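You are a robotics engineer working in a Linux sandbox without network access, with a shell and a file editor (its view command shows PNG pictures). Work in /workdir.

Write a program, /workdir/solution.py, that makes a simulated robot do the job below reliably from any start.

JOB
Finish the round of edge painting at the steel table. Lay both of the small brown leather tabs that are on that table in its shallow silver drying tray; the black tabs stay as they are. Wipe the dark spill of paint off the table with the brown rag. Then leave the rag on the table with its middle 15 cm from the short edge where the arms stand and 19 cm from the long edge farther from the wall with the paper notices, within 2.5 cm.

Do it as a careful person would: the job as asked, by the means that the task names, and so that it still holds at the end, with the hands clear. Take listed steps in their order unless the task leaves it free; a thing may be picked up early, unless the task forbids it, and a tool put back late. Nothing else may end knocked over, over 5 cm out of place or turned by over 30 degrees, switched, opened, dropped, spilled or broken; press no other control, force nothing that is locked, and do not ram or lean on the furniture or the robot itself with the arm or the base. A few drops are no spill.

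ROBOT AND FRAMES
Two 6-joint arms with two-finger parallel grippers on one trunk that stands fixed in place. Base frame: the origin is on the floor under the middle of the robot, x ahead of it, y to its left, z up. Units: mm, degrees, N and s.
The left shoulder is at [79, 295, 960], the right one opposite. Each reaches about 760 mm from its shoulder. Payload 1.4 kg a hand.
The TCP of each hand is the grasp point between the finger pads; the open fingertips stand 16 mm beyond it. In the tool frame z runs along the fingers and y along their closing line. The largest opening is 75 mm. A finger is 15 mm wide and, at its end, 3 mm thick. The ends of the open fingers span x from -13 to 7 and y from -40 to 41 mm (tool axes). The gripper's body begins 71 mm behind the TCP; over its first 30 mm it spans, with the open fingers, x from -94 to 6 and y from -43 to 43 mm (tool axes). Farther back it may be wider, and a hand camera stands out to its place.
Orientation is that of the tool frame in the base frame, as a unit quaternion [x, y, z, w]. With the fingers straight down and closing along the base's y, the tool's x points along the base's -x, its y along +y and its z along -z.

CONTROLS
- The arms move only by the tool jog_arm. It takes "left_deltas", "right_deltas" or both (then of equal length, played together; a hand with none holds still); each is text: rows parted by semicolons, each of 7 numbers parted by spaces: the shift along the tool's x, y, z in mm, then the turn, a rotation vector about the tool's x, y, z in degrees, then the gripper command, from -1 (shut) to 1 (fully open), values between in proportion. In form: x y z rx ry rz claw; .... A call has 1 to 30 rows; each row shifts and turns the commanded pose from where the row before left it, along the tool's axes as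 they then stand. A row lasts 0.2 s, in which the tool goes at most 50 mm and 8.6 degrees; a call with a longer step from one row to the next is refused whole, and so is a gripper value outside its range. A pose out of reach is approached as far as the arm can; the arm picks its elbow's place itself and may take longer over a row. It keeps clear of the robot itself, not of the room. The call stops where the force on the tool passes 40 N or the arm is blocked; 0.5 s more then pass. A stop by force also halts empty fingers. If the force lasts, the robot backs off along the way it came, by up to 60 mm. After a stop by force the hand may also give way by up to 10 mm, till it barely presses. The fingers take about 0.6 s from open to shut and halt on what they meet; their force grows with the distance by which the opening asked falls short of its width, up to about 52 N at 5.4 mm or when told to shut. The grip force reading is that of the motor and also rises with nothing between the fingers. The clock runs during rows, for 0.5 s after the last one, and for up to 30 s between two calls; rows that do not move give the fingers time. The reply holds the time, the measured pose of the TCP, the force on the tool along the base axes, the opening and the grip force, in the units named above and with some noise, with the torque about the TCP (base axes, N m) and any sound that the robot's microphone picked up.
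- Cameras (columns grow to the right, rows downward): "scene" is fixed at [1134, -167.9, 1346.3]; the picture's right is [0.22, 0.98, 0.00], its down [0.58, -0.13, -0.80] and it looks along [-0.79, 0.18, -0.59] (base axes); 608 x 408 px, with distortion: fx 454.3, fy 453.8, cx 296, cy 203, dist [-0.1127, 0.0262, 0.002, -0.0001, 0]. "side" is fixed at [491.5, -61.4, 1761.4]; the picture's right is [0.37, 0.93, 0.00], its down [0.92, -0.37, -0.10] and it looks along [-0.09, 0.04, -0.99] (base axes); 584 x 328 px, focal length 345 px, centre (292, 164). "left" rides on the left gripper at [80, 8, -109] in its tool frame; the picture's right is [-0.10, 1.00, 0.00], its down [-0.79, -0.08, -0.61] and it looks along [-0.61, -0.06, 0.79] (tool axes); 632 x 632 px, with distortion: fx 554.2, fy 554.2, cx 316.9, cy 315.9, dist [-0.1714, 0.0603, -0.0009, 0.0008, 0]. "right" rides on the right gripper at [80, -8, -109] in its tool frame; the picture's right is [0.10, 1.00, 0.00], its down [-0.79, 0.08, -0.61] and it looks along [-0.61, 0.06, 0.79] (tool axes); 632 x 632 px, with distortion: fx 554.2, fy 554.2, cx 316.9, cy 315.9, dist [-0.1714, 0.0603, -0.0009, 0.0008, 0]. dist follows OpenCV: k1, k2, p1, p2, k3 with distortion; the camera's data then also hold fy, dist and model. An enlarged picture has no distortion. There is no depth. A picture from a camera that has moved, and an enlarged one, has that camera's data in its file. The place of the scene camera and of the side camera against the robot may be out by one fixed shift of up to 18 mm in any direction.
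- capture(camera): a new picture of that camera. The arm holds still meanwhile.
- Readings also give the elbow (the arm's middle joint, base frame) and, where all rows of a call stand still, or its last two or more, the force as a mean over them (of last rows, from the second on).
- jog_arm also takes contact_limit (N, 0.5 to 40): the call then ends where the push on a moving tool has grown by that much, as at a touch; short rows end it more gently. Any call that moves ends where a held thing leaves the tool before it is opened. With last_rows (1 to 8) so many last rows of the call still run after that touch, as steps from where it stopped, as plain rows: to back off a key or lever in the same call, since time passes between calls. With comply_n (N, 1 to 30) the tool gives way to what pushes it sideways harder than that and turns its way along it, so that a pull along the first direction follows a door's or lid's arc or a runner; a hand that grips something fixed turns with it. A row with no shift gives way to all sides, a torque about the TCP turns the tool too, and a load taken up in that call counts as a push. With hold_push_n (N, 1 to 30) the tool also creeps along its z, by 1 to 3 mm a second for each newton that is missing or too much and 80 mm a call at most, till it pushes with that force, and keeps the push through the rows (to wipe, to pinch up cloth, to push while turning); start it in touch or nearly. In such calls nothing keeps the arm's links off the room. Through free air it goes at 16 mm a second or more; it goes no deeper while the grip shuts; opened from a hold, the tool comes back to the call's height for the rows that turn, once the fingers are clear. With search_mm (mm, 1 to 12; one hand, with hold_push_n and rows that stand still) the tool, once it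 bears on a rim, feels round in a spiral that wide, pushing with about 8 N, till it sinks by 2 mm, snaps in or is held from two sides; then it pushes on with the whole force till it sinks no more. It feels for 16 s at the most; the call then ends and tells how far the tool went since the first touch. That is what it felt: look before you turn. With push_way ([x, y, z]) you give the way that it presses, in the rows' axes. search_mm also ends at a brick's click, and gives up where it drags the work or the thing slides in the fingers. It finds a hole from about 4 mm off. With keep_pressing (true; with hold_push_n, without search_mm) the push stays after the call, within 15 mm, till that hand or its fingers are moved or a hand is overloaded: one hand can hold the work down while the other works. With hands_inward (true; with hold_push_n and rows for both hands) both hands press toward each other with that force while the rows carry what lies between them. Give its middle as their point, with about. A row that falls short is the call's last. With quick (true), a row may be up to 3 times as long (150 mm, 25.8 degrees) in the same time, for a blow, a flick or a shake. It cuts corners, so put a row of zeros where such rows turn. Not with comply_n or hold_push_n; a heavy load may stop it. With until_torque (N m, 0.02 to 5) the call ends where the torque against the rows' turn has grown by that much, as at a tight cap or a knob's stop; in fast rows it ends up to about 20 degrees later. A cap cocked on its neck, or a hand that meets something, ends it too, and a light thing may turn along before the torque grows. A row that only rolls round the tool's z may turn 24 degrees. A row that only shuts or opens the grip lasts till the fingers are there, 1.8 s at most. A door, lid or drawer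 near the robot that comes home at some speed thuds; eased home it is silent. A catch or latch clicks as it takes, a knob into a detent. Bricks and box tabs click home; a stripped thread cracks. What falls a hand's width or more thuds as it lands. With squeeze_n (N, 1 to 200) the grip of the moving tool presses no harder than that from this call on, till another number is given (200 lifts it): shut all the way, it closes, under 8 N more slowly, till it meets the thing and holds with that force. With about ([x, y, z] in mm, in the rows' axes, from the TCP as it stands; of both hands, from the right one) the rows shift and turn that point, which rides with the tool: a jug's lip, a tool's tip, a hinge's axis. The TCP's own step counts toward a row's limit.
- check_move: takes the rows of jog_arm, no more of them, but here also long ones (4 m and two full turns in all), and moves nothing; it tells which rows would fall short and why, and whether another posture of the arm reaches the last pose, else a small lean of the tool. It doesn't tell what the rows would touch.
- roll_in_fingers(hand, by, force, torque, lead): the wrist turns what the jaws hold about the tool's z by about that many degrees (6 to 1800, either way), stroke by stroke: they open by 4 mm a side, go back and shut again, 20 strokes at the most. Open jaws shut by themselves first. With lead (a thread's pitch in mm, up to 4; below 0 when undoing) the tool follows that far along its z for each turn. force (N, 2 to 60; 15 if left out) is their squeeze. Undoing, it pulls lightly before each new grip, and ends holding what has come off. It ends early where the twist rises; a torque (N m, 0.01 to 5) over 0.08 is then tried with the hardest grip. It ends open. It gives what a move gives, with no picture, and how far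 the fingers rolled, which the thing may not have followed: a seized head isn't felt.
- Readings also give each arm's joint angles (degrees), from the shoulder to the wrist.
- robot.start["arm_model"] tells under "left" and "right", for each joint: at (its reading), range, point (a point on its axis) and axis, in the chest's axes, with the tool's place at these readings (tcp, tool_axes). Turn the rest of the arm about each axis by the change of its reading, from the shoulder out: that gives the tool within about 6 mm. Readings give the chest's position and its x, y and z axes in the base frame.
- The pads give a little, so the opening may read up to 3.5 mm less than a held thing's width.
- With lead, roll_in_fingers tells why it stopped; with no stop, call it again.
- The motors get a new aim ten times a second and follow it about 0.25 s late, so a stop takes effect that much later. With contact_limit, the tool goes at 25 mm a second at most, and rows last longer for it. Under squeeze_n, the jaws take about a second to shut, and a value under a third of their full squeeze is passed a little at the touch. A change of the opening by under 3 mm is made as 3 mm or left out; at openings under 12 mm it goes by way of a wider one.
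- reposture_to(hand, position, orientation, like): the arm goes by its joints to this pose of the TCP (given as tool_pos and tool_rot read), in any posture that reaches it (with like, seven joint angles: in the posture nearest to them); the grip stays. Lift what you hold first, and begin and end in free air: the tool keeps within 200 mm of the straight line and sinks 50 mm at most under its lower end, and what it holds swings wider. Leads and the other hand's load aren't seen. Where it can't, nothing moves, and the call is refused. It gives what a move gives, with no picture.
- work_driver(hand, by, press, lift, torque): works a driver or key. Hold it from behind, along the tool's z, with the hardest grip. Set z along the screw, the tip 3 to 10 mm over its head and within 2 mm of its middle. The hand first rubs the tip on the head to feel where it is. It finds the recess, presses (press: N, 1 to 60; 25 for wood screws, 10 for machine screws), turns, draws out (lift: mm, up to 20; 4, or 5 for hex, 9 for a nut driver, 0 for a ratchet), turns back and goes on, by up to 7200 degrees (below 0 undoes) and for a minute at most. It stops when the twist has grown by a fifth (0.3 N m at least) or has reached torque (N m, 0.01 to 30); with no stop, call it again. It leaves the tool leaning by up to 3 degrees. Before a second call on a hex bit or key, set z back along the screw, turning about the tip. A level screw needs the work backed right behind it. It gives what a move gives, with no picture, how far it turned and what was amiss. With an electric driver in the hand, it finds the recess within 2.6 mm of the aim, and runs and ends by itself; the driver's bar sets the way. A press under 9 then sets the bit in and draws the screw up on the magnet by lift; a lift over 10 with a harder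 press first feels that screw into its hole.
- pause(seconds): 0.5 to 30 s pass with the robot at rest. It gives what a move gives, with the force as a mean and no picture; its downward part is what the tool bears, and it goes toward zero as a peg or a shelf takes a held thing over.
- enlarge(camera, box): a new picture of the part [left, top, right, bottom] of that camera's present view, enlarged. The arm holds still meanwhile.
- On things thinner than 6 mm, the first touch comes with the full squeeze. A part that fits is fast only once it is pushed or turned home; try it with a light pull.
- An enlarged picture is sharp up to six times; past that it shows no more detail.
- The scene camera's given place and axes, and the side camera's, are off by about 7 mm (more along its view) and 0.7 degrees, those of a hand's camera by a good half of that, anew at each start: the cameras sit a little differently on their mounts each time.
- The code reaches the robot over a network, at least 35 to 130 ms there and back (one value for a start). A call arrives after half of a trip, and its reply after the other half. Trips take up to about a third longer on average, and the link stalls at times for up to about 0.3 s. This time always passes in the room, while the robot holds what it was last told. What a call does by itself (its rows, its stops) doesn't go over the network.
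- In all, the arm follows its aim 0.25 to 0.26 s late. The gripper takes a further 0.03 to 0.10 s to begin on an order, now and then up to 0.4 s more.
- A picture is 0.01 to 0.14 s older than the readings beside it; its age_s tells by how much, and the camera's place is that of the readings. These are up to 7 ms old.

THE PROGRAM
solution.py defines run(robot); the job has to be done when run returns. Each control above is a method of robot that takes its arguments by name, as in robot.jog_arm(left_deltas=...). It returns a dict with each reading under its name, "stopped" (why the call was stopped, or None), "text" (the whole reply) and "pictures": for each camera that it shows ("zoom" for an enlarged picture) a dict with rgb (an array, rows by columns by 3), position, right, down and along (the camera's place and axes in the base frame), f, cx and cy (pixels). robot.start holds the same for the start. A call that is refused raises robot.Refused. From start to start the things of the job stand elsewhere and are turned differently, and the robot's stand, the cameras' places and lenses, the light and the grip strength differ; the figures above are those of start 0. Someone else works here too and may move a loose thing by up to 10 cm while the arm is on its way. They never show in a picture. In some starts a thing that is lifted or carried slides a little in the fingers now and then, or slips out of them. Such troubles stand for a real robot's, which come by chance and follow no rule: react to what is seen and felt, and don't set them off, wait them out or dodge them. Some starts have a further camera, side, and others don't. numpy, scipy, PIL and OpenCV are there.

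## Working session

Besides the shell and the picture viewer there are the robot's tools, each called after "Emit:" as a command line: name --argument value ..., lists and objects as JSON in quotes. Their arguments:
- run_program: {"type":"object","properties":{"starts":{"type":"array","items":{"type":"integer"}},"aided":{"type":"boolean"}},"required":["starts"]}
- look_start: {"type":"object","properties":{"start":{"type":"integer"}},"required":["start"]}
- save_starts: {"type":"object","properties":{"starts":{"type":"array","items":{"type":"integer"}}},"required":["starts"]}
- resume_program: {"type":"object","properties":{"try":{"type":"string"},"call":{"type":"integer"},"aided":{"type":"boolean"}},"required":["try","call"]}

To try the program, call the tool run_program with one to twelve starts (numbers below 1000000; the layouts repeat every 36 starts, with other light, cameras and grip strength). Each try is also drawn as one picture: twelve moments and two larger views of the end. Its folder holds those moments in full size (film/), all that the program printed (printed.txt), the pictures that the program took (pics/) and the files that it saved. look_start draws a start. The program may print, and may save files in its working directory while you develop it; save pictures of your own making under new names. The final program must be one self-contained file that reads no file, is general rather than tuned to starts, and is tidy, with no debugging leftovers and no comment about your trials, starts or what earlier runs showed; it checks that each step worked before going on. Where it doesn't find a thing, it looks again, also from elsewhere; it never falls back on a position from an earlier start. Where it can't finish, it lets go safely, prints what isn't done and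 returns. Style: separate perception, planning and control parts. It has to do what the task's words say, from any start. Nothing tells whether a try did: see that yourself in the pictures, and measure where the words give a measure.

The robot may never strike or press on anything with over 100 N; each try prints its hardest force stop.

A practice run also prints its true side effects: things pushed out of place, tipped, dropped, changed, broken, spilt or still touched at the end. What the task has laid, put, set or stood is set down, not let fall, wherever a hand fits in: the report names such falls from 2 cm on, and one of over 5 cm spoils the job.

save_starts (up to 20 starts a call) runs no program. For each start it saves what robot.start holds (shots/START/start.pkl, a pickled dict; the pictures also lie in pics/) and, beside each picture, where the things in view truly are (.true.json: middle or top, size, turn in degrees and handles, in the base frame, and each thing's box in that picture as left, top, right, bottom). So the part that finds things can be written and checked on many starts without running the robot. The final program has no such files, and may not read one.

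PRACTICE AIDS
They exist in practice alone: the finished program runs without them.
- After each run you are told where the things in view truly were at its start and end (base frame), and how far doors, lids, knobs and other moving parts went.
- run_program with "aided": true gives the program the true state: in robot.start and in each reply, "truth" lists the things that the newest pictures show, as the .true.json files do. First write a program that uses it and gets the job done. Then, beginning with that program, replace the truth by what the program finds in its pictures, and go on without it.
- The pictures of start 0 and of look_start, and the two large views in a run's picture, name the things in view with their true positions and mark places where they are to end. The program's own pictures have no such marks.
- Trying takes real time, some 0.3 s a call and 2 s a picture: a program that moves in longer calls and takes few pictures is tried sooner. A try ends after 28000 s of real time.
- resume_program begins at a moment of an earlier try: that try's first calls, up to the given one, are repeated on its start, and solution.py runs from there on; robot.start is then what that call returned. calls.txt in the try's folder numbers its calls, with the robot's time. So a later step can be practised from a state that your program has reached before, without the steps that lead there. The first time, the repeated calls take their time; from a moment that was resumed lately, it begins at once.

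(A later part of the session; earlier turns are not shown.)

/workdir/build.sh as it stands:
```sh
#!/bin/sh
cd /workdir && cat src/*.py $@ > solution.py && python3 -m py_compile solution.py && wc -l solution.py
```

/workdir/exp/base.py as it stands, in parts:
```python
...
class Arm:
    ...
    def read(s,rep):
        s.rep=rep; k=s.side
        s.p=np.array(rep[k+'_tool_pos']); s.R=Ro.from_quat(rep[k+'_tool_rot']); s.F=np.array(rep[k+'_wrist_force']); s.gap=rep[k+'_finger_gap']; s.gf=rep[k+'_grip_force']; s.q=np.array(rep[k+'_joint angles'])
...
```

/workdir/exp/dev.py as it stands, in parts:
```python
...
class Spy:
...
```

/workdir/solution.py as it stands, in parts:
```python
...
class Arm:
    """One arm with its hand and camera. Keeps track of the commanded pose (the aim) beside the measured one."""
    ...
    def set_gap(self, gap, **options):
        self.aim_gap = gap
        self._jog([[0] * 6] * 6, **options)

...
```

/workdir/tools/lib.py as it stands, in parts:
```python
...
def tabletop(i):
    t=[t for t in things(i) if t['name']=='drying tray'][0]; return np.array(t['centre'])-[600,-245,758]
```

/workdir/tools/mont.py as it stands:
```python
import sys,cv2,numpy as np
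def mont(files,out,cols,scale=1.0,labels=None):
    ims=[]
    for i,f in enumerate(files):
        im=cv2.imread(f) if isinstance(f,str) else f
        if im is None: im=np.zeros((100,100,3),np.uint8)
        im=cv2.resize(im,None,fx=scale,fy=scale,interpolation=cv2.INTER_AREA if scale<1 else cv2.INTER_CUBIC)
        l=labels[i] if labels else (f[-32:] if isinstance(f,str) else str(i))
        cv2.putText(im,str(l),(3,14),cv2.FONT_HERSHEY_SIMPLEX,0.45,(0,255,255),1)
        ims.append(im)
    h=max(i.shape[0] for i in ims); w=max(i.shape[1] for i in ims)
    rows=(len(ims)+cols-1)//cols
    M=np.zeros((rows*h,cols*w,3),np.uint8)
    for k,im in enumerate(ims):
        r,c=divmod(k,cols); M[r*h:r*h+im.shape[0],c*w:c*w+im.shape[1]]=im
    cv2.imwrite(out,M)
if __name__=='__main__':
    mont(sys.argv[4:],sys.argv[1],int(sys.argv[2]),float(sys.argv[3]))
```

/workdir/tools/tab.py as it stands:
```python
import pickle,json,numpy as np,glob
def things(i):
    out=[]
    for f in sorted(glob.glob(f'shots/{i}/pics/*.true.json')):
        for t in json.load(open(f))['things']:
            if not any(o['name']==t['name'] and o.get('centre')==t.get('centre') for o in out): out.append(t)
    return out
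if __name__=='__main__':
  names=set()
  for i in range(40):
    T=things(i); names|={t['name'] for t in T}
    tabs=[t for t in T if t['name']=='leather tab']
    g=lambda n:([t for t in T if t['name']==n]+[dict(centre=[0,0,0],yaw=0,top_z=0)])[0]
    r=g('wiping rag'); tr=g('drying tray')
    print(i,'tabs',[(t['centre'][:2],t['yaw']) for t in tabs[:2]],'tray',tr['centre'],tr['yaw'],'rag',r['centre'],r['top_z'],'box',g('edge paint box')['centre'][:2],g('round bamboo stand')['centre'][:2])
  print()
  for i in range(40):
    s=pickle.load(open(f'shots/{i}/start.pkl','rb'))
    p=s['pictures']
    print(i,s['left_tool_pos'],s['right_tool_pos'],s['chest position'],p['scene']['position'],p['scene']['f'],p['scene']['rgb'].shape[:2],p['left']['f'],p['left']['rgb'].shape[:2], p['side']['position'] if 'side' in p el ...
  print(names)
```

```bash
cd /workdir && python3 - <<'E'
exec(open('tools/lib.py').read())
for i in range(36):
    off=tabletop(i)
    T=things(i)
    tabs=[t for t in T if t['name']=='leather tab']
    g=lambda n:([t for t in T if t['name']==n]+[dict(centre=[0,0,0],yaw=0,top_z=0)])[0]
    print(i,off[:2],[ (np.round(np.array(t['centre'])-off)[:2].astype(int).tolist(),round(t['yaw'])) for t in tabs[:2]], 'box',(np.array(g('edge paint box')['centre'])-off)[:2], g('edge paint box')['yaw'],'rag',(np.array(g('wiping rag')['centre'])-off)[:2])
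for t in things(7): print(t)
E
ls runs/017_start7/pics | head -40
```

```text
0 [0. 0.] [([392, -85], -90), ([410, -10], 156)] box [ 360. -194.] -95.0 rag [436. 143.]
1 [0. 0.] [([373, -80], -57), ([422, -15], -90)] box [ 360. -194.] -95.0 rag [436. 143.]
2 [ 0. 50.] [([392, -85], -90), ([416, -7], -160)] box [ 360. -194.] -95.0 rag [436. 143.]
3 [-50. -50.] [([379, -85], 94), ([422, -15], -90)] box [50. 50.] 0 rag [436. 143.]
4 [-50.  50.] [([368, -76], -73), ([422, -15], -90)] box [ 360. -194.] -95.0 rag [436. 143.]
5 [0. 0.] [([367, -85], -106), ([422, -15], -90)] box [ 360. -194.] -95.0 rag [436. 143.]
6 [50. 50.] [([392, -85], -90), ([422, -15], -90)] box [ 360. -194.] -95.0 rag [436. 143.]
7 [ 0. 50.] [([372, -85], 171), ([422, -15], -90)] box [ 360. -194.] -95.0 rag [436. 143.]
8 [0. 0.] [([369, -74], 62), ([422, -15], -90)] box [ 360. -194.] -95.0 rag [436. 143.]
9 [ 0. 50.] [([372, -81], -72), ([422, -15], -90)] box [ 360. -194.] -95.0 rag [436. 143.]
10 [50. 50.] [([374, -74], 59), ([407, -7], 166)] box [ 360. -194.] -95.0 rag [436. 143.]
11 [50.  0.] [([378, -84], -94), ([422, -15], -90)] box [ 360. -194.] -95.0 rag [436. 143.]
12 [ 50. -50.] [([392, -85], -90), ([416, -8], 145)] box [ 360. -194.] -95.0 rag [436. 143.]
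13 [-50. -50.] [([392, -85], -90), ([422, -15], -90)] box [50. 50.] 0 rag [436. 143.]
14 [-50.   0.] [([392, -85], -90), ([416, -8], -145)] box [ 360. -194.] -95.0 rag [436. 143.]
15 [-50. -50.] [([374, -87], 134), ([422, -15], -90)] box [ 360. -194.] -95.0 rag [436. 143.]
16 [0. 0.] [([392, -85], -90), ([410, -7], 91)] box [ 360. -194.] -95.0 rag [436. 143.]
17 [-50.  50.] [([392, -85], -90), ([422, -15], -90)] box [ 360. -194.] -95.0 rag [436. 143.]
18 [-50.   0.] [([373, -75], -168), ([422, -15], -90)] box [ 360. -194.] -95.0 rag [436. 143.]
19 [50.  0.] [([392, -85], -90), ([422, -15], -90)] box [ 360. -194.] -95.0 rag [436. 143.]
20 [ 50. -50.] [([392, -85], -90), ([422, -15], -90)] box [ 360. -194.] -95.0 rag [436. 143.]
21 [  0. -50.] [([392, -85], -90), ([422, -15], -90)] box [ 360. -194.] -95.0 rag [436. 143.]
22 [0. 0.] [([392, -85], -90), ([422, -15], -90)] box [ 360. -194.] -95.0 rag [436. 143.]
23 [50.  0.] [([392, -85], -90), ([422, -15], -90)] box [-50.   0.] 0 rag [436. 143.]
24 [ 50. -50.] [([392, -85], -90), ([422, -15], -90)] box [ 360. -194.] -95.0 rag [436. 143.]
25 [  0. -50.] [([392, -85], -90), ([422, -15], -90)] box [ 360. -194.] -95.0 rag [436. 143.]
26 [0. 0.] [([392, -85], -90), ([422, -15], -90)] box [ 360. -194.] -95.0 rag [436. 143.]
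27 [  0. -50.] [([392, -85], -90), ([422, -15], -90)] box [ 360. -194.] -95.0 rag [436. 143.]
28 [0. 0.] [([392, -85], -90), ([422, -15], -90)] box [ 360. -194.] -95.0 rag [436. 143.]
29 [  0. -50.] [([392, -85], -90), ([422, -15], -90)] box [ 360. -194.] -95.0 rag [436. 143.]
30 [0. 0.] [([392, -85], -90), ([422, -15], -90)] box [ 360. -194.] -95.0 rag [436. 143.]
31 [0. 0.] [([392, -85], -90), ([422, -15], -90)] box [ 360. -194.] -95.0 rag [436. 143.]
32 [0. 0.] [([392, -85], -90), ([422, -15], -90)] box [ 360. -194.] -95.0 rag [436. 143.]
33 [0. 0.] [([392, -85], -90), ([422, -15], -90)] box [ 360. -194.] -95.0 rag [436. 143.]
34 [0. 0.] [([392, -85], -90), ([422, -15], -90)] box [ 360. -194.] -95.0 rag [436. 143.]
35 [0. 0.] [([392, -85], -90), ([422, -15], -90)] box [ 360. -194.] -95.0 rag [436. 143.]
{'name': 'leather tab', 'centre': [372.0, -35.0, 751.0], 'size': [31.0, 16.0, 2.0], 'yaw': 171.0, 'tilt': 0, 'foot_top_z': [750.0, 752.0]}
{'name': 'drying tray', 'centre': [600.0, -195.0, 758.0], 'size': [180.0, 130.0, 16.0], 'yaw': 0.0, 'tilt': 0, 'foot_top_z': [750.0, 766.0]}
{'name': 'leather tab', 'centre': [422.0, 35.0, 751.0], 'size': [31.0, 16.0, 2.0], 'yaw': -90.0, 'tilt': 0, 'foot_top_z': [750.0, 752.0], 'box': [-17, 262, -2, 283]}
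{'name': 'wiping rag', 'centre': [436.0, 193.0, 760.0], 'corners': [[516.0, 246.0, 757.0], [372.0, 252.0, 764.0], [362.0, 141.0, 762.0], [510.0, 120.0, 757.0]], 'top_z': 783.0, 'own_corners': [[357.0, 237.0, 759.0], [362.0, 141.0, 762.0], [510.0, 120.0, 757.0], [502.0, 213.0, 760.0]], 'lies_open': 0.39, 'box': [73, 154, 276, 372]}
{'name': 'steel table', 'top': [930.0, 130.0, 750.0], 'size': [740.0, 1240.0], 'yaw': -90.0}
{'name': 'pink box roller', 'centre': [358.0, -174.0, 794.0], 'moves': 'turns', 'axis': [1.0, -0.08, 0.0], 'pivot': [358.0, -174.0, 794.0], 'now': 0.0, 'shut_open': [0.0, 360.0]}
{'name': 'leather tab', 'centre': [347.0, 64.0, 751.0], 'size': [31.0, 16.0, 2.0], 'yaw': -66.0, 'tilt': 0, 'foot_top_z': [750.0, 752.0], 'box': [-15, 155, -6, 176]}
{'name': 'leather tab', 'centre': [499.0, 126.0, 751.0], 'size': [31.0, 16.0, 2.0], 'yaw': -45.0, 'tilt': 0, 'foot_top_z': [750.0, 752.0], 'box': [103, 344, 111, 361]}
{'name': 'leather tab', 'centre': [324.0, 57.0, 751.0], 'size': [31.0, 16.0, 2.0], 'yaw': -88.0, 'tilt': 0, 'foot_top_z': [750.0, 752.0]}
{'name': 'leather tab', 'centre': [439.0, 77.0, 751.0], 'size': [31.0, 16.0, 2.0], 'yaw': -40.0, 'tilt': 0, 'foot_top_z': [750.0, 752.0], 'box': [23, 268, 50, 299]}
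{'name': 'leather tab', 'centre': [370.0, 53.0, 751.0], 'size': [31.0, 16.0, 2.0], 'yaw': -68.0, 'tilt': 0, 'foot_top_z': [750.0, 752.0], 'box': [-16, 190, -8, 211]}
{'name': 'edge paint box', 'centre': [360.0, -144.0, 788.0], 'size': [130.0, 110.0, 40.0], 'yaw': -95.0, 'tilt': 0, 'foot_top_z': [768.0, 808.0]}
{'name': 'leather tab', 'centre': [447.0, 64.0, 753.0], 'size': [31.0, 16.0, 2.0], 'yaw': -79.0, 'tilt': 7, 'foot_top_z': [750.0, 756.0], 'box': [4, 288, 41, 311]}
{'name': 'leather tab', 'centre': [470.0, 75.0, 752.0], 'size': [31.0, 16.0, 2.0], 'yaw': 75.0, 'tilt': 5, 'foot_top_z': [750.0, 755.0], 'box': [25, 314, 67, 332]}
{'name': 'leather tab', 'centre': [482.0, 80.0, 754.0], 'size': [31.0, 16.0, 2.0], 'yaw': 33.0, 'tilt': 5, 'foot_top_z': [752.0, 756.0], 'box': [38, 321, 76, 353]}
{'name': 'leather tab', 'centre': [519.0, 92.0, 758.0], 'size': [31.0, 16.0, 2.0], 'yaw': 1.0, 'tilt': 18, 'foot_top_z': [753.0, 763.0], 'box': [69, 361, 95, 390]}
000_left.json
000_left.png
000_right.json
000_right.png
000_scene.json
000_scene.png
000_side.json
000_side.png
002_scene.json
002_scene.png
003_zoom.json
003_zoom.png
007_right.json
007_right.png
008_right.json
008_right.png
012_right.json
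012_right.png
016_right.json
016_right.png
017_zoom.json
017_zoom.png
018_right.json
018_right.png
019_zoom.json
019_zoom.png
022_right.json
022_right.png
023_zoom.json
023_zoom.png
033_right.json
033_right.png
034_zoom.json
034_zoom.png
049_scene.json
049_scene.png
050_zoom.json
050_zoom.png
053_right.json
053_right.png
```

View /workdir/runs/017_start7/film.png

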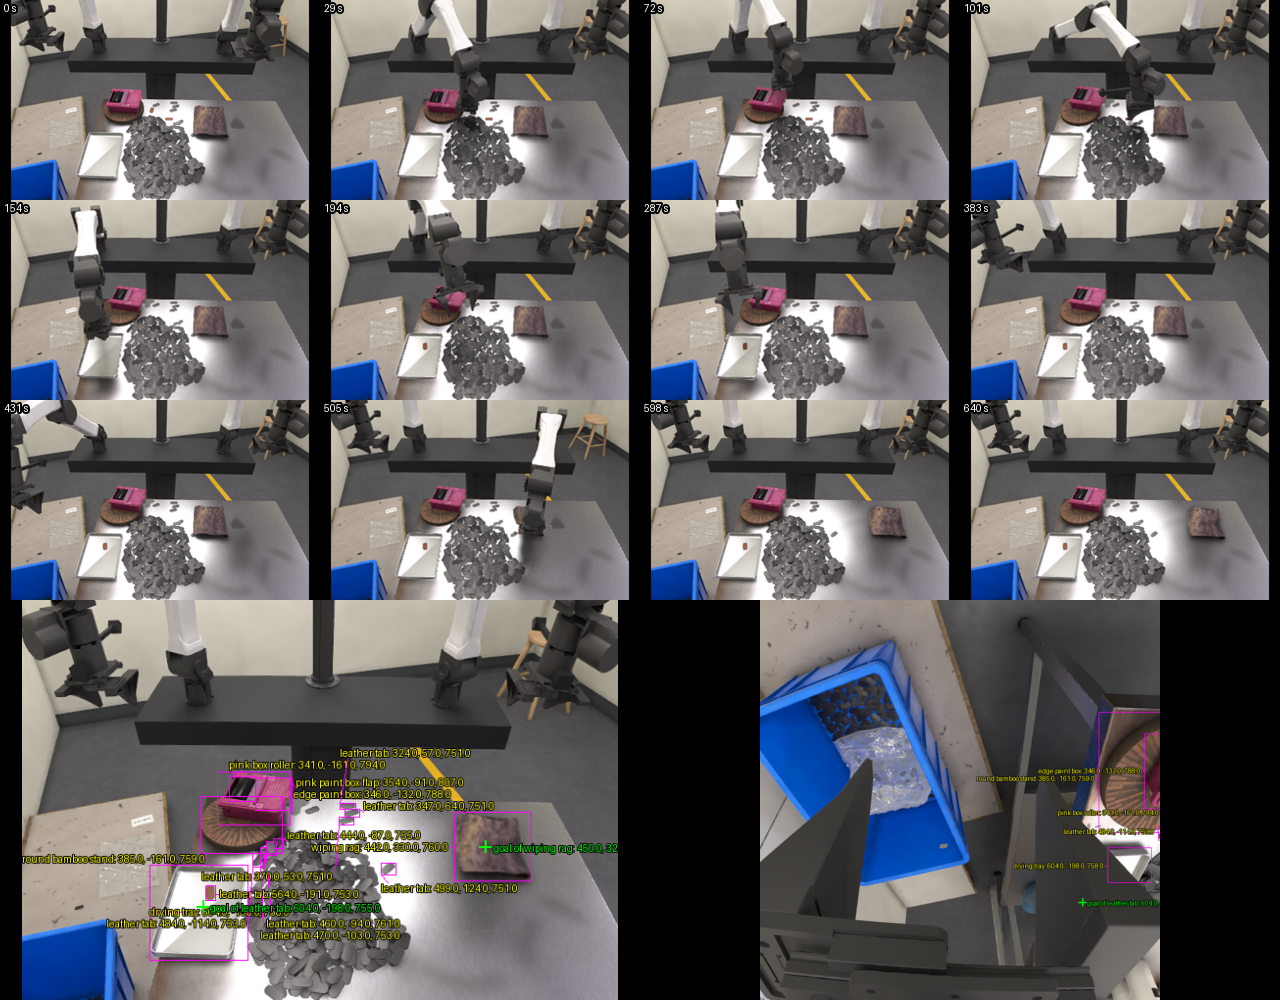

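```bash
cd /workdir && ls runs/017_start7/pics/*.png | head -40 | tr '\n' ' '; cd runs/017_start7/pics; python3 ../../../tools/mont.py /workdir/view/a.png 3 0.7 018_right.png 022_right.png 033_right.png 034_zoom.png 053_right.png $(ls 05[4-9]_right.png | head -1); sed -n 28,52p ../calls.txt | cut -c1-260
```

```text
runs/017_start7/pics/000_left.png runs/017_start7/pics/000_right.png runs/017_start7/pics/000_scene.png runs/017_start7/pics/000_side.png runs/017_start7/pics/002_scene.png runs/017_start7/pics/003_zoom.png runs/017_start7/pics/007_right.png runs/017_start7/pics/008_right.png runs/017_start7/pics/012_right.png runs/017_start7/pics/016_right.png runs/017_start7/pics/017_zoom.png runs/017_start7/pics/018_right.png runs/017_start7/pics/019_zoom.png runs/017_start7/pics/022_right.png runs/017_start7/pics/023_zoom.png runs/017_start7/pics/033_right.png runs/017_start7/pics/034_zoom.png runs/017_start7/pics/049_scene.png runs/017_start7/pics/050_zoom.png runs/017_start7/pics/053_right.png runs/017_start7/pics/057_right.png runs/017_start7/pics/058_zoom.png runs/017_start7/pics/061_right.png runs/017_start7/pics/062_zoom.png runs/017_start7/pics/072_scene.png runs/017_start7/pics/073_zoom.png runs/017_start7/pics/076_right.png runs/017_start7/pics/080_right.png runs/017_start7/pics/081_zoom.png runs/017_start7/pics/084_right.png runs/017_start7/pics/085_zoom.png runs/017_start7/pics/095_scene.png runs/017_start7/pics/096_zoom.png runs/017_start7/pics/099_right.png runs/017_start7/pics/104_right.png runs/017_start7/pics/105_zoom.png runs/017_start7/pics/111_right.png runs/017_start7/pics/112_zoom.png runs/017_start7/pics/121_right.png runs/017_start7/pics/122_zoom.png 28 25.2 s jog_arm
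29 25.2 s capture
30 25.4 s enlarge
31 26.4 s jog_arm
32 27.4 s jog_arm
33 28.4 s jog_arm
34 29.4 s jog_arm
35 30.4 s jog_arm
36 31.4 s jog_arm
37 32.4 s jog_arm
38 33.4 s jog_arm
39 36.3 s jog_arm
40 38.1 s jog_arm
41 39.9 s jog_arm
42 41.1 s jog_arm
43 41.2 s capture
44 43.8 s enlarge
45 43.9 s check_move
46 46.0 s jog_arm
47 46.1 s capture
48 46.3 s check_move
49 47.9 s jog_arm
50 47.9 s capture
51 48.0 s enlarge
52 48.4 s check_move
```

View /workdir/view/a.png

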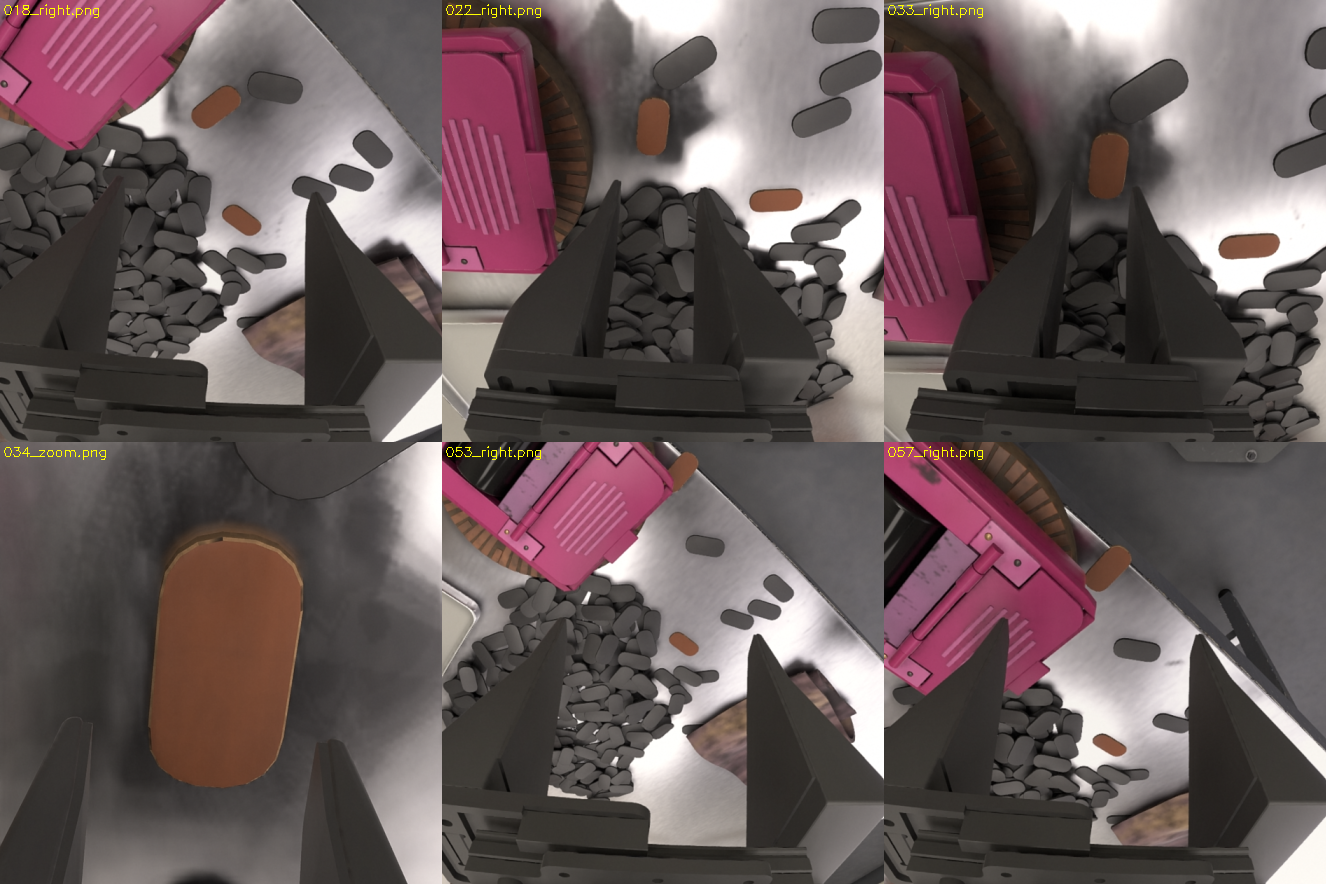

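```bash
cd /workdir && head -75 runs/017_start12/trace.txt | cut -c1-200; cat runs/017_start12/printed.txt | head -8
```

```text
[  2    2.6] find_tray -> Flat([ 643. -281.  766.] yaw 0 tilt [0. 0.])
[  5    8.5] travel True right tip [ 600.1 -285.   827.3] lag [ 1.9 -2.4 11.3] gap 45.1 lean 19
[  6    8.5] measure_camera_offset -> [-1.7 -1.  -2.9]
[  7    8.5] find_tray -> None
[  7    8.5] tabs_in_tray [] box [ 431.2 -213.6  808. ]
[ 10   13.2] travel True right tip [354.1 -28.4 935.2] lag [ 2.2 -1.9  3.3] gap 75.0 lean 1
[ 13   15.3] travel True right tip [463.9 -67.1 841.8] lag [ 0.1 -0.2  5.5] gap 75.0 lean 1
[ 15   15.3] fit_tab -> Flat([465.2 -64.3 754.4] yaw -33 tilt [1.6 1.1])
[ 17   15.3] fit_tab -> Flat([468.1 -62.3 754.6] yaw -33 tilt [0.1 0. ])
[ 21   18.7] fit_tab -> Flat([466.8 -63.8 753.2] yaw -33 tilt [ 0.4 -0. ])
[ 29   28.3] sink_to False right tip [470.8 -68.1 762.8] lag [-0.8  0.3  3.6] gap 23.2 lean 0
[ 31   28.3] fit_tab -> Flat([466.4 -62.1 752.7] yaw -33 tilt [ 0.4 -0. ])
[ 31   28.3] is_over False [ 0.9 -1.2 10.2] Pinch(yaw 0 spot [ 6.  -1.5] gap 23.0 m 0.6 lean 0)
[ 33   30.4] sink_to False right tip [471.2 -66.7 761.3] lag [-0.5 -0.1  4.6] gap 23.2 lean 0
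[ 35   30.4] fit_tab -> Flat([465.9 -61.  752.6] yaw -33 tilt [ 0.4 -0. ])
[ 35   30.4] is_over True [ 1.5 -0.4  8.8] Pinch(yaw 0 spot [ 6.  -1.5] gap 23.0 m 0.6 lean 0)
[ 42   37.5] sink_to True right tip [469.9 -65.7 749.9] lag [ 0.6 -1.3 14.3] gap 23.2 lean 0
[ 44   40.9] set_gap None right tip [468.9 -66.9 749.6] lag [-0.2 -2.3 18. ] gap 14.6 lean 0
[ 46   43.4] pick_up tip [467.  -67.3 785.3] lag [ -2.   -2.8 -10.7] gap 14.6 lean 1
[ 52   46.7] carry_over tip [ 600.5 -282.6  787. ] lag [-2.3 -1.5 -2.9] gap 14.6 lean 23
[ 53   46.7] find_tray -> Flat([ 650. -280.  766.] yaw 0 tilt [0. 0.])
[ 63   59.8]    STOP stopped in row 3 (right hand): the held thing left the tool; the comma [600.9, -282.2, 764.6] []
[ 63   59.8] sink_to TROUBLE the right arm was stopped in row 3 (right hand): the held thing left the tool; the commanded pose is now the measured one
[ 63   59.8] let_go TROUBLE the right arm was stopped in row 3 (right hand): the held thing left the tool; the commanded pose is now the measured one
[ 65   62.5] let_go None right tip [ 593.6 -282.5  829.3] lag [ -1.5   0.  -11.2] gap 1.7 lean 25
[ 66   62.5] find_tray -> Flat([ 643. -279.  766.] yaw 0 tilt [0. 0.])
[ 67   62.5] tabs_in_tray [] box [ 393.3 -181.4  808. ]
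[ 70   67.6] travel True right tip [419.1 -95.5 926.5] lag [ 0.7 -4.1 -0.4] gap 75.0 lean 6
[ 73   69.6] travel True right tip [ 443.3 -140.4  843.6] lag [-1.   0.   7.4] gap 75.0 lean 1
[ 75   69.6] fit_tab -> Flat([ 442.7 -139.4  754. ] yaw -88 tilt [0.2 0.5])
[ 79   73.0] fit_tab -> Flat([ 442.6 -137.   753. ] yaw -88 tilt [1.  0.5])
[ 91   86.6] sink_to False right tip [ 441.3 -130.9  760.5] lag [2.3 1.2 3.7] gap 24.1 lean 1
[ 93   86.6] fit_tab -> Flat([ 443.7 -137.1  752.7] yaw -88 tilt [1.  0.5])
[ 93   86.6] is_over True [0.2 0.9 7.8] Pinch(yaw 180 spot [-6.  -1.5] gap 23.0 m 0.5 lean 0)
[100   93.6] sink_to True right tip [ 442.3 -131.4  749.9] lag [ 3.5  1.  14.1] gap 24.4 lean 0
[102   97.0] set_gap None right tip [ 441.  -131.1  749.6] lag [ 2.4  1.3 17.8] gap 0.0 lean 1
[102   97.0] pick_up TROUBLE the fingers missed the tab
[104   99.9] let_go None right tip [ 427.6 -138.3  833.1] lag [ 0.7 -0.7 -5.9] gap 0.0 lean 2
[105   99.9] find_tray -> Flat([ 645. -281.  766.] yaw 0 tilt [0. 0.])
[106   99.9] tabs_in_tray [] box [ 431.7 -213.2  808. ]
[108  105.4] travel True right tip [ 406.2 -153.6  925.2] lag [-0.5  0.9 -6.7] gap 74.8 lean 1
[111  107.2] travel True right tip [ 448.  -160.5  845.1] lag [1.3 2.4 8.9] gap 74.8 lean 1
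[113  107.2] fit_tab -> Flat([ 447.7 -162.6  754.3] yaw -32 tilt [ 1.1 -0.2])
[117  110.0] fit_tab -> None
[117  110.0] pick_up TROUBLE the tab is not to be seen where it was
[118  111.5] let_go None right tip [ 439.3 -168.1  832.3] lag [ 0.9 -2.1 -6.7] gap 46.8 lean 1
[119  111.5] find_tray -> Flat([ 644.4 -281.9  766. ] yaw -3 tilt [0. 0.])
[120  111.5] tabs_in_tray [] box [ 431.  -213.8  808. ]
[122  115.9] travel True right tip [ 411.7 -172.5  925.9] lag [ 0.8  3.1 -6. ] gap 74.8 lean 1
[125  117.6] travel True right tip [ 447.6 -159.2  841.3] lag [2.4 2.9 5. ] gap 74.8 lean 0
[127  117.6] fit_tab -> Flat([ 447.8 -162.1  754.8] yaw -32 tilt [ 1.4 -0.2])
[131  120.3] fit_tab -> None
[131  120.3] pick_up TROUBLE the tab is not to be seen where it was
[132  121.8] let_go None right tip [ 438.1 -168.5  830.9] lag [-0.6 -2.9 -8.1] gap 47.9 lean 2
[133  121.8] find_tray -> Flat([ 645. -281.  766.] yaw 0 tilt [0. 0.])
[134  121.8] tabs_in_tray [] box [ 431.  -215.9  808. ]
[136  126.1] travel True right tip [ 408.7 -173.2  923.9] lag [-2.4  1.9 -8. ] gap 74.8 lean 1
[139  127.8] travel True right tip [ 444.5 -161.9  842.4] lag [-0.9  0.8  6.1] gap 74.8 lean 1
[141  127.8] fit_tab -> Flat([ 447.9 -162.7  754.4] yaw -32 tilt [ 1.1 -0.3])
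[145  130.4] fit_tab -> None
[145  130.4] pick_up TROUBLE the tab is not to be seen where it was
[146  132.1] let_go None right tip [ 438.3 -168.9  832.5] lag [-0.3 -2.8 -6.5] gap 47.9 lean 2
[147  132.1] find_tray -> Flat([ 643. -281.  766.] yaw 0 tilt [0. 0.])
[148  132.1] tabs_in_tray [] box [ 431.2 -215.5  808. ]
[150  136.6] travel True right tip [ 410.8 -174.9  923.4] lag [-0.3  0.7 -8.5] gap 74.8 lean 1
[153  138.3] travel True right tip [ 446.5 -161.3  840.4] lag [1.  1.5 4.1] gap 74.8 lean 1
[155  138.3] fit_tab -> Flat([ 447.9 -162.6  754.4] yaw -32 tilt [ 1.2 -0.3])
[159  140.9] fit_tab -> None
[159  140.9] pick_up TROUBLE the tab is not to be seen where it was
[160  142.6] let_go None right tip [ 437.8 -170.   832.2] lag [-0.9 -3.9 -6.8] gap 47.9 lean 2
[161  142.6] find_tray -> Flat([ 646.4 -282.   766. ] yaw -3 tilt [0. 0.])
[162  142.6] tabs_in_tray [] box [ 430.8 -215.5  808. ]
[164  147.0] travel True right tip [ 410.  -175.   925.1] lag [-1.1  0.6 -6.8] gap 74.8 lean 1
[167  148.7] travel True right tip [ 443.8 -161.7  838.4] lag [-1.   0.8  2.1] gap 74.8 lean 0
[169  148.7] fit_tab -> Flat([ 447.8 -162.2  754.6] yaw -32 tilt [ 1.1 -0.2])
Tabs: the right arm was stopped in row 3 (right hand): the held thing left the tool; the commanded pose is now the measured one.
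Tabs: the fingers missed the tab.
Tabs: the tab is not to be seen where it was.
Tabs: the tab is not to be seen where it was.
Tabs: the tab is not to be seen where it was.
Tabs: the tab is not to be seen where it was.
Tabs: the tab is not to be seen where it was.
Tabs: the tab is not to be seen where it was.
```

```bash
cd /workdir && grep -v "travel True" runs/017_start10/trace.txt | head -70 | cut -c1-200; cat runs/017_start10/printed.txt | head -8
```

```text
[  2    2.0] find_tray -> Flat([ 663. -189.  766.] yaw 0 tilt [0. 0.])
[  7    8.5] measure_camera_offset -> [ 1.4 -1.9 -4.4]
[  8    8.5] find_tray -> Flat([ 652.9 -190.5  766. ] yaw -3 tilt [0. 0.])
[  8    8.5] tabs_in_tray [] box [ 456.9 -122.3  808. ]
[ 16   15.0] fit_tab -> Flat([425.2 -23.3 756.4] yaw 58 tilt [-0.5  0.9])
[ 18   15.0] fit_tab -> Flat([424.4 -21.8 756.5] yaw 58 tilt [0. 0.])
[ 22   17.6] fit_tab -> Flat([423.3 -19.4 756.7] yaw 58 tilt [-0.3 -0.2])
[ 33   30.2] sink_to False right tip [422.7 -19.3 763.7] lag [1.3 2.3 2.8] gap 26.3 lean 0
[ 35   30.2] fit_tab -> Flat([423.  -18.9 756.3] yaw 58 tilt [-0.3 -0.2])
[ 35   30.2] is_over True [-0.6 -0.1  7.4] Pinch(yaw 0 spot [0. 0.] gap 26.0 m 3.5 lean 0)
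[ 42   37.2] sink_to True right tip [423.6 -18.7 753.2] lag [ 3.7  3.9 13.3] gap 26.3 lean 1
[ 44   41.8] set_gap None right tip [423.6 -18.2 752.9] lag [ 3.5  4.4 17. ] gap 15.1 lean 1
[ 46   44.2] pick_up tip [417.2 -24.3 787.9] lag [-2.3 -1.4 -8.1] gap 15.1 lean 1
[ 53   44.2] carry_over TROUBLE the tray is out of reach
[ 62   56.2] sink_to True right tip [417.8 -23.6 753. ] lag [ 2.2  0.9 11.1] gap 15.1 lean 1
[ 63   58.6] set_gap None right tip [417.7 -23.6 753.6] lag [ 2.1  0.9 11.7] gap 24.1 lean 1
[ 65   61.4] let_go None right tip [404.5 -35.6 831. ] lag [-0.9 -3.1 -8. ] gap 24.1 lean 1
[ 66   61.4] find_tray -> Flat([ 659.2 -192.   766. ] yaw 3 tilt [0. 0.])
[ 67   61.4] tabs_in_tray [] box [ 455.2 -124.2  808. ]
[ 74   67.4] fit_tab -> Flat([419.7 -26.8 756.3] yaw 57 tilt [-0.5  0.1])
[ 78   69.8] fit_tab -> Flat([418.7 -25.3 756.7] yaw 57 tilt [-0.2 -0.3])
[ 86   79.5] sink_to False right tip [421.  -22.5 767.2] lag [-0.2 -2.4  4. ] gap 24.5 lean 0
[ 88   79.5] fit_tab -> Flat([417.3 -23.4 756.1] yaw 58 tilt [-0.2 -0.3])
[ 88   79.5] is_over False [-1.2 -2.  11.1] Pinch(yaw 0 spot [ 4.  -0.5] gap 25.0 m 3.0 lean 0)
[ 91   82.6] sink_to False right tip [420.3 -20.1 762.9] lag [ 2.  -0.7  4.1] gap 24.5 lean 0
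[ 93   82.6] fit_tab -> Flat([417.2 -23.2 756.3] yaw 58 tilt [-0.2 -0.3])
[ 93   82.6] is_over True [ 0.2 -0.4  6.6] Pinch(yaw 0 spot [ 4.  -0.5] gap 25.0 m 3.0 lean 0)
[100   89.7] sink_to True right tip [419.4 -20.  752.8] lag [ 2.8  1.8 14.4] gap 24.5 lean 1
[102   93.1] set_gap None right tip [419.5 -19.9 753. ] lag [ 2.9  1.9 18.6] gap 14.8 lean 1
[104   95.4] pick_up tip [413.8 -25.1 786.7] lag [-2.4 -3.  -9.3] gap 14.8 lean 1
[111   95.4] carry_over TROUBLE the tray is out of reach
[120  107.4] sink_to True right tip [417.1 -21.9 753.1] lag [ 1.1  0.8 12.4] gap 14.8 lean 1
[121  109.8] set_gap None right tip [416.4 -22.4 753.8] lag [ 0.5  0.3 13.1] gap 23.8 lean 1
[123  112.8] let_go None right tip [405.4 -33.1 833.4] lag [-0.4 -2.5 -5.6] gap 23.8 lean 0
[124  112.8] find_tray -> Flat([ 659.2 -192.   766. ] yaw 3 tilt [0. 0.])
[125  112.8] tabs_in_tray [] box [ 455.  -124.6  808. ]
[132  118.8] fit_tab -> Flat([416.6 -29.3 756.6] yaw 57 tilt [-0.1  0.1])
[136  121.3] fit_tab -> Flat([414.8 -27.2 756.3] yaw 57 tilt [-0.2 -0.1])
[143  130.1] sink_to False right tip [417.9 -23.7 768.2] lag [2.  0.5 7.2] gap 23.8 lean 1
[145  130.1] fit_tab -> Flat([414.5 -25.7 756.1] yaw 57 tilt [-0.2 -0.1])
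[145  130.1] is_over True [-0.6 -1.  12. ] Pinch(yaw 0 spot [ 4.  -0.8] gap 24.5 m 3.0 lean 0)
[153  138.3] sink_to True right tip [418.1 -21.8 753.2] lag [ 3.9  3.9 16.2] gap 23.8 lean 1
[155  141.6] set_gap None right tip [417.1 -21.6 752.5] lag [ 3.   4.1 19.5] gap 14.8 lean 1
[157  144.0] pick_up tip [409.  -29.3 787. ] lag [-4.5 -3.3 -9. ] gap 14.8 lean 1
[164  144.0] carry_over TROUBLE the tray is out of reach
[174  157.4] sink_to True right tip [413.6 -25.3 752.8] lag [ 1.7  1.8 15.8] gap 14.8 lean 1
[175  159.8] set_gap None right tip [412.1 -25.9 754.5] lag [ 0.3  1.3 17.5] gap 23.8 lean 0
[177  162.8] let_go None right tip [398.3 -37.6 831.5] lag [-3.4 -2.5 -7.5] gap 23.8 lean 1
[178  162.8] find_tray -> Flat([ 653. -191.  766.] yaw 0 tilt [0. 0.])
[179  162.8] tabs_in_tray [] box [ 455.  -123.8  808. ]
[186  168.8] fit_tab -> Flat([410.8 -33.5 756.4] yaw 56 tilt [-0.2  0.1])
[190  171.1] fit_tab -> Flat([409.3 -30.9 756.5] yaw 57 tilt [-0.2 -0.1])
[197  179.8] sink_to False right tip [409.6 -31.2 768.9] lag [1.9 0.  7.7] gap 20.9 lean 1
[199  179.8] fit_tab -> Flat([408.7 -30.  756. ] yaw 57 tilt [-0.2 -0.1])
[199  179.8] is_over True [-0.8 -0.7 12.9] Pinch(yaw 0 spot [-0.  -0.8] gap 21.5 m 0.0 lean 0)
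[208  188.8] sink_to True right tip [409.8 -29.6 752.6] lag [ 3.5  1.4 18. ] gap 20.9 lean 1
[209  190.7]    STOP stopped in row 5 (right hand): the held thing left the tool; the comma [408.4, -30.6, 770.0] []
[209  190.7] pick_up TROUBLE the right arm was stopped in row 5 (right hand): the held thing left the tool; the commanded pose is now the measured one
[211  193.2] let_go None right tip [400.3 -38.6 830.2] lag [ 1.7 -0.5 -8.8] gap 1.4 lean 0
[212  193.2] find_tray -> Flat([ 653. -191.  766.] yaw 0 tilt [0. 0.])
[213  193.2] tabs_in_tray [] box [ 455.3 -124.6  808. ]
[222  199.9] fit_tab -> Flat([456.4  48.9 757.5] yaw -16 tilt [-0.1 -0.6])
[232  203.9] fit_tab -> Flat([457.6  50.  758.5] yaw -16 tilt [-0.5 -1. ])
[241  214.5] sink_to False right tip [460.3  49.3 770.1] lag [3.2 2.2 3.6] gap 27.0 lean 18
[243  214.5] fit_tab -> Flat([456.7  50.  757.5] yaw -16 tilt [-0.5 -1. ])
[243  214.5] is_over True [ 0.7  0.5 11.7] Pinch(yaw 0 spot [0. 0.] gap 26.0 m 3.5 lean 18)
[251  222.6] sink_to True right tip [459.4  49.3 756.1] lag [ 2.   1.9 13.6] gap 27.0 lean 18
[253  226.9] set_gap None right tip [460.8  47.4 756. ] lag [ 3.3 -0.  17.4] gap 14.8 lean 19
[255  229.3] pick_up tip [457.   42.8 785.4] lag [  0.2  -3.3 -10.5] gap 14.8 lean 18
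[262  233.4] carry_over tip [ 610.3 -190.4  786.1] lag [-2.6  0.7 -3.9] gap 14.8 lean 30
Tabs: the tray is out of reach.
Tabs: the tray is out of reach.
Tabs: the tray is out of reach.
Tabs: the right arm was stopped in row 5 (right hand): the held thing left the tool; the commanded pose is now the measured one.
Tabs: no further brown tab was found.
Tabs: no further brown tab was found.
Tabs: no further brown tab was found.
Tabs: no further brown tab was found.
```

```bash
cd /workdir && cp solution.py exp/last_full.py && cat > exp/e_pop.py <<'E'
def run(robot):
    r=Spy(robot)
    arm=Arm(r,'right')
    def snap(tag):
        rep=r.capture(camera='right'); 
        print(tag,rep['right_tool_pos'],rep['right_finger_gap'],[ (t['centre'],t['yaw'],t['tilt']) for t in rep.get('truth',[]) if t['name']=='leather tab'][:2])
    arm.aim_gap=23.5
    snap('start')
    for g in (20,17,14,0):
        arm.set_gap(g,squeeze_n=12); snap(g)
E
python3 - <<'E'
s=open('/workdir/exp/dev.py').read()
print(s[-200:])
E
./build.sh exp/dev.py exp/e_pop.py
```

```text
,*a:_st(s.arm))
for _n in('take_rag','drag_to'): _wrapm(RagWork,_n,lambda s,r,*a:_st(s.arm)+f" rag {s.rag_middle}")
_run=run
def run(robot):
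    _run(Spy(robot)); print('t',_ST['t'],'calls',_ST['n'])

1167 solution.py
```

Emit:
resume_program --try "017_start7" --call 38 --aided true

```text
start 7: the program crashed; ended at 33 s after 1 calls; force stops 0; side effects: none; picture: runs/018_start7/film.png
truly, at the start (base frame, mm): leather tab middle [372.0, -35.0, 751.0], turned 171.0 degrees; drying tray middle [600.0, -195.0, 758.0], turned 0.0 degrees; leather tab middle [422.0, 35.0, 751.0], turned -90.0 degrees; wiping rag middle [436.0, 193.0, 760.0], its own corners [[357.0, 237.0, 759.0], [362.0, 141.0, 762.0], [510.0, 120.0, 757.0], [502.0, 213.0, 760.0]], 39% lying open; steel table top [930.0, 130.0, 750.0], turned -90.0 degrees; pink box roller middle [358.0, -174.0, 794.0], turned to 0.0 degrees (shut 0.0, open 360.0); leather tab middle [347.0, 64.0, 751.0], turned -66.0 degrees; leather tab middle [499.0, 126.0, 751.0], turned -45.0 degrees; leather tab middle [324.0, 57.0, 751.0], turned -88.0 degrees; leather tab middle [439.0, 77.0, 751.0], turned -40.0 degrees; leather tab middle [370.0, 53.0, 751.0], turned -68.0 degrees; edge paint box middle [360.0, -144.0, 788.0], turned -95.0 degrees; leather tab middle [447.0, 64.0, 753.0], turned -79.0 degrees; leather tab middle [470.0, 75.0, 752.0], turned 75.0 degrees; leather tab middle [482.0, 80.0, 754.0], turned 33.0 degrees; leather tab middle [519.0, 92.0, 758.0], turned 1.0 degrees
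truly, at the end (base frame, mm): leather tab middle [372.0, -35.0, 751.0], turned 171.0 degrees; drying tray middle [600.0, -195.0, 758.0], turned 0.0 degrees; leather tab middle [422.0, 35.0, 751.0], turned -90.0 degrees; wiping rag middle [436.0, 193.0, 760.0], its own corners [[357.0, 237.0, 759.0], [362.0, 141.0, 762.0], [510.0, 120.0, 757.0], [502.0, 213.0, 760.0]], 39% lying open; steel table top [930.0, 130.0, 750.0], turned -90.0 degrees; leather tab middle [340.0, -18.0, 751.0], turned -58.0 degrees; leather tab middle [419.0, -46.0, 754.0], turned -45.0 degrees; leather tab middle [423.0, -32.0, 753.0], turned -13.0 degrees; leather tab middle [429.0, -28.0, 755.0], turned -7.0 degrees; leather tab middle [430.0, -40.0, 751.0], turned 13.0 degrees; leather tab middle [432.0, -26.0, 759.0], turned 2.0 degrees; leather tab middle [425.0, -68.0, 755.0], turned -63.0 degrees; leather tab middle [427.0, -8.0, 751.0], turned 51.0 degrees; leather tab middle [434.0, -56.0, 752.0], turned 20.0 degrees; leather tab middle [426.0, -2.0, 754.0], turned 37.0 degrees; leather tab middle [441.0, -45.0, 756.0], turned 31.0 degrees
truly, parts that move: pink box roller turns from 0 (shut) to 360 (open) degrees: 0 at the start, 0 to 0 on the way, 0 at the end; pink paint box flap turns from 0 (shut) to 115 (open) degrees: -0 at the start, -0 to -0 on the way, -0 at the end
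Traceback (most recent call last):
  File "solution.py", line 1165, in run
    snap('start')
    ~~~~^^^^^^^^^
  File "solution.py", line 1163, in snap
    print(tag,rep['right_tool_pos'],rep['right_finger_gap'],[ (t['centre'],t['yaw'],t['tilt']) for t in rep.get('truth',[]) if t['name']=='leather tab'][:2])
              ~~~^^^^^^^^^^^^^^^^^^
KeyError: 'right_tool_pos'
```

```bash
cd /workdir && cat > exp/e_pop.py <<'E'
def run(robot):
    r=Spy(robot)
    arm=Arm(r,'right')
    def snap(tag):
        rep=r.capture(camera='right'); 
        print(tag,arm.tip,arm.gap,[ (t['centre'],t['yaw'],t['tilt']) for t in rep.get('truth',[]) if t['name']=='leather tab'][:1])
    arm.aim_gap=23.5
    snap('start')
    r.enlarge(camera='right',box=[230,150,430,350])
    for g in (20,17,14,0):
        arm.set_gap(g,squeeze_n=12); snap(g); r.enlarge(camera='right',box=[230,150,430,350])
E
./build.sh exp/dev.py exp/e_pop.py
```

```text
1168 solution.py
```

Emit:
resume_program --try "017_start7" --call 38 --aided true

```text
start 7: the program ran to its end; ended at 42 s after 14 calls; force stops 0; side effects: none; picture: runs/019_start7/film.png
truly, at the start (base frame, mm): leather tab middle [372.0, -35.0, 751.0], turned 171.0 degrees; drying tray middle [600.0, -195.0, 758.0], turned 0.0 degrees; leather tab middle [422.0, 35.0, 751.0], turned -90.0 degrees; wiping rag middle [436.0, 193.0, 760.0], its own corners [[357.0, 237.0, 759.0], [362.0, 141.0, 762.0], [510.0, 120.0, 757.0], [502.0, 213.0, 760.0]], 39% lying open; steel table top [930.0, 130.0, 750.0], turned -90.0 degrees; pink box roller middle [358.0, -174.0, 794.0], turned to 0.0 degrees (shut 0.0, open 360.0); leather tab middle [347.0, 64.0, 751.0], turned -66.0 degrees; leather tab middle [499.0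, 126.0, 751.0], turned -45.0 degrees; leather tab middle [324.0, 57.0, 751.0], turned -88.0 degrees; leather tab middle [439.0, 77.0, 751.0], turned -40.0 degrees; leather tab middle [370.0, 53.0, 751.0], turned -68.0 degrees; edge paint box middle [360.0, -144.0, 788.0], turned -95.0 degrees; leather tab middle [447.0, 64.0, 753.0], turned -79.0 degrees; leather tab middle [470.0, 75.0, 752.0], turned 75.0 degrees; leather tab middle [482.0, 80.0, 754.0], turned 33.0 degrees; leather tab middle [519.0, 92.0, 758.0], turned 1.0 degrees
truly, at the end (base frame, mm): leather tab middle [352.0, -39.0, 752.0], turned 172.0 degrees; drying tray middle [600.0, -195.0, 758.0], turned 0.0 degrees; leather tab middle [422.0, 35.0, 751.0], turned -90.0 degrees; wiping rag middle [436.0, 193.0, 760.0], its own corners [[357.0, 237.0, 759.0], [362.0, 141.0, 762.0], [510.0, 120.0, 757.0], [502.0, 213.0, 760.0]], 39% lying open; steel table top [930.0, 130.0, 750.0], turned -90.0 degrees; leather tab middle [419.0, -46.0, 754.0], turned -45.0 degrees; leather tab middle [340.0, -18.0, 751.0], turned -59.0 degrees; leather tab middle [423.0, -32.0, 753.0], turned -13.0 degrees; leather tab middle [429.0, -28.0, 755.0], turned -7.0 degrees; leather tab middle [425.0, -68.0, 755.0], turned -63.0 degrees; leather tab middle [432.0, -26.0, 759.0], turned 2.0 degrees; leather tab middle [427.0, -8.0, 751.0], turned 51.0 degrees; leather tab middle [426.0, -2.0, 754.0], turned 37.0 degrees; leather tab middle [441.0, -45.0, 756.0], turned 31.0 degrees; leather tab middle [443.0, -49.0, 759.0], turned -43.0 degrees; leather tab middle [443.0, -25.0, 756.0], turned 56.0 degrees
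truly, parts that move: pink box roller turns from 0 (shut) to 360 (open) degrees: 0 at the start, 0 to 0 on the way, 0 at the end
start [374.8 -35.3 750.9] 23.3 [([372.0, -35.0, 751.0], 171.0, 0)]
20 [374.  -36.4 750.8] 19.4 [([370.0, -40.0, 751.0], -170.0, 0)]
17 [374.  -37.4 750.6] 16.4 [([368.0, -39.0, 753.0], 163.0, 17)]
14 [374.1 -37.  750.6] 14.5 [([356.0, -38.0, 752.0], 174.0, 5)]
0 [373.9 -38.4 751.1] 0.0 [([352.0, -39.0, 752.0], 172.0, 7)]
```

```bash
cd /workdir/runs/019_start7/pics; ls *zoom.png; python3 ../../../tools/mont.py /workdir/view/a.png 3 0.7 $(ls *zoom.png | tail -5)
```

```text
047_zoom.png
050_zoom.png
054_zoom.png
057_zoom.png
060_zoom.png
```

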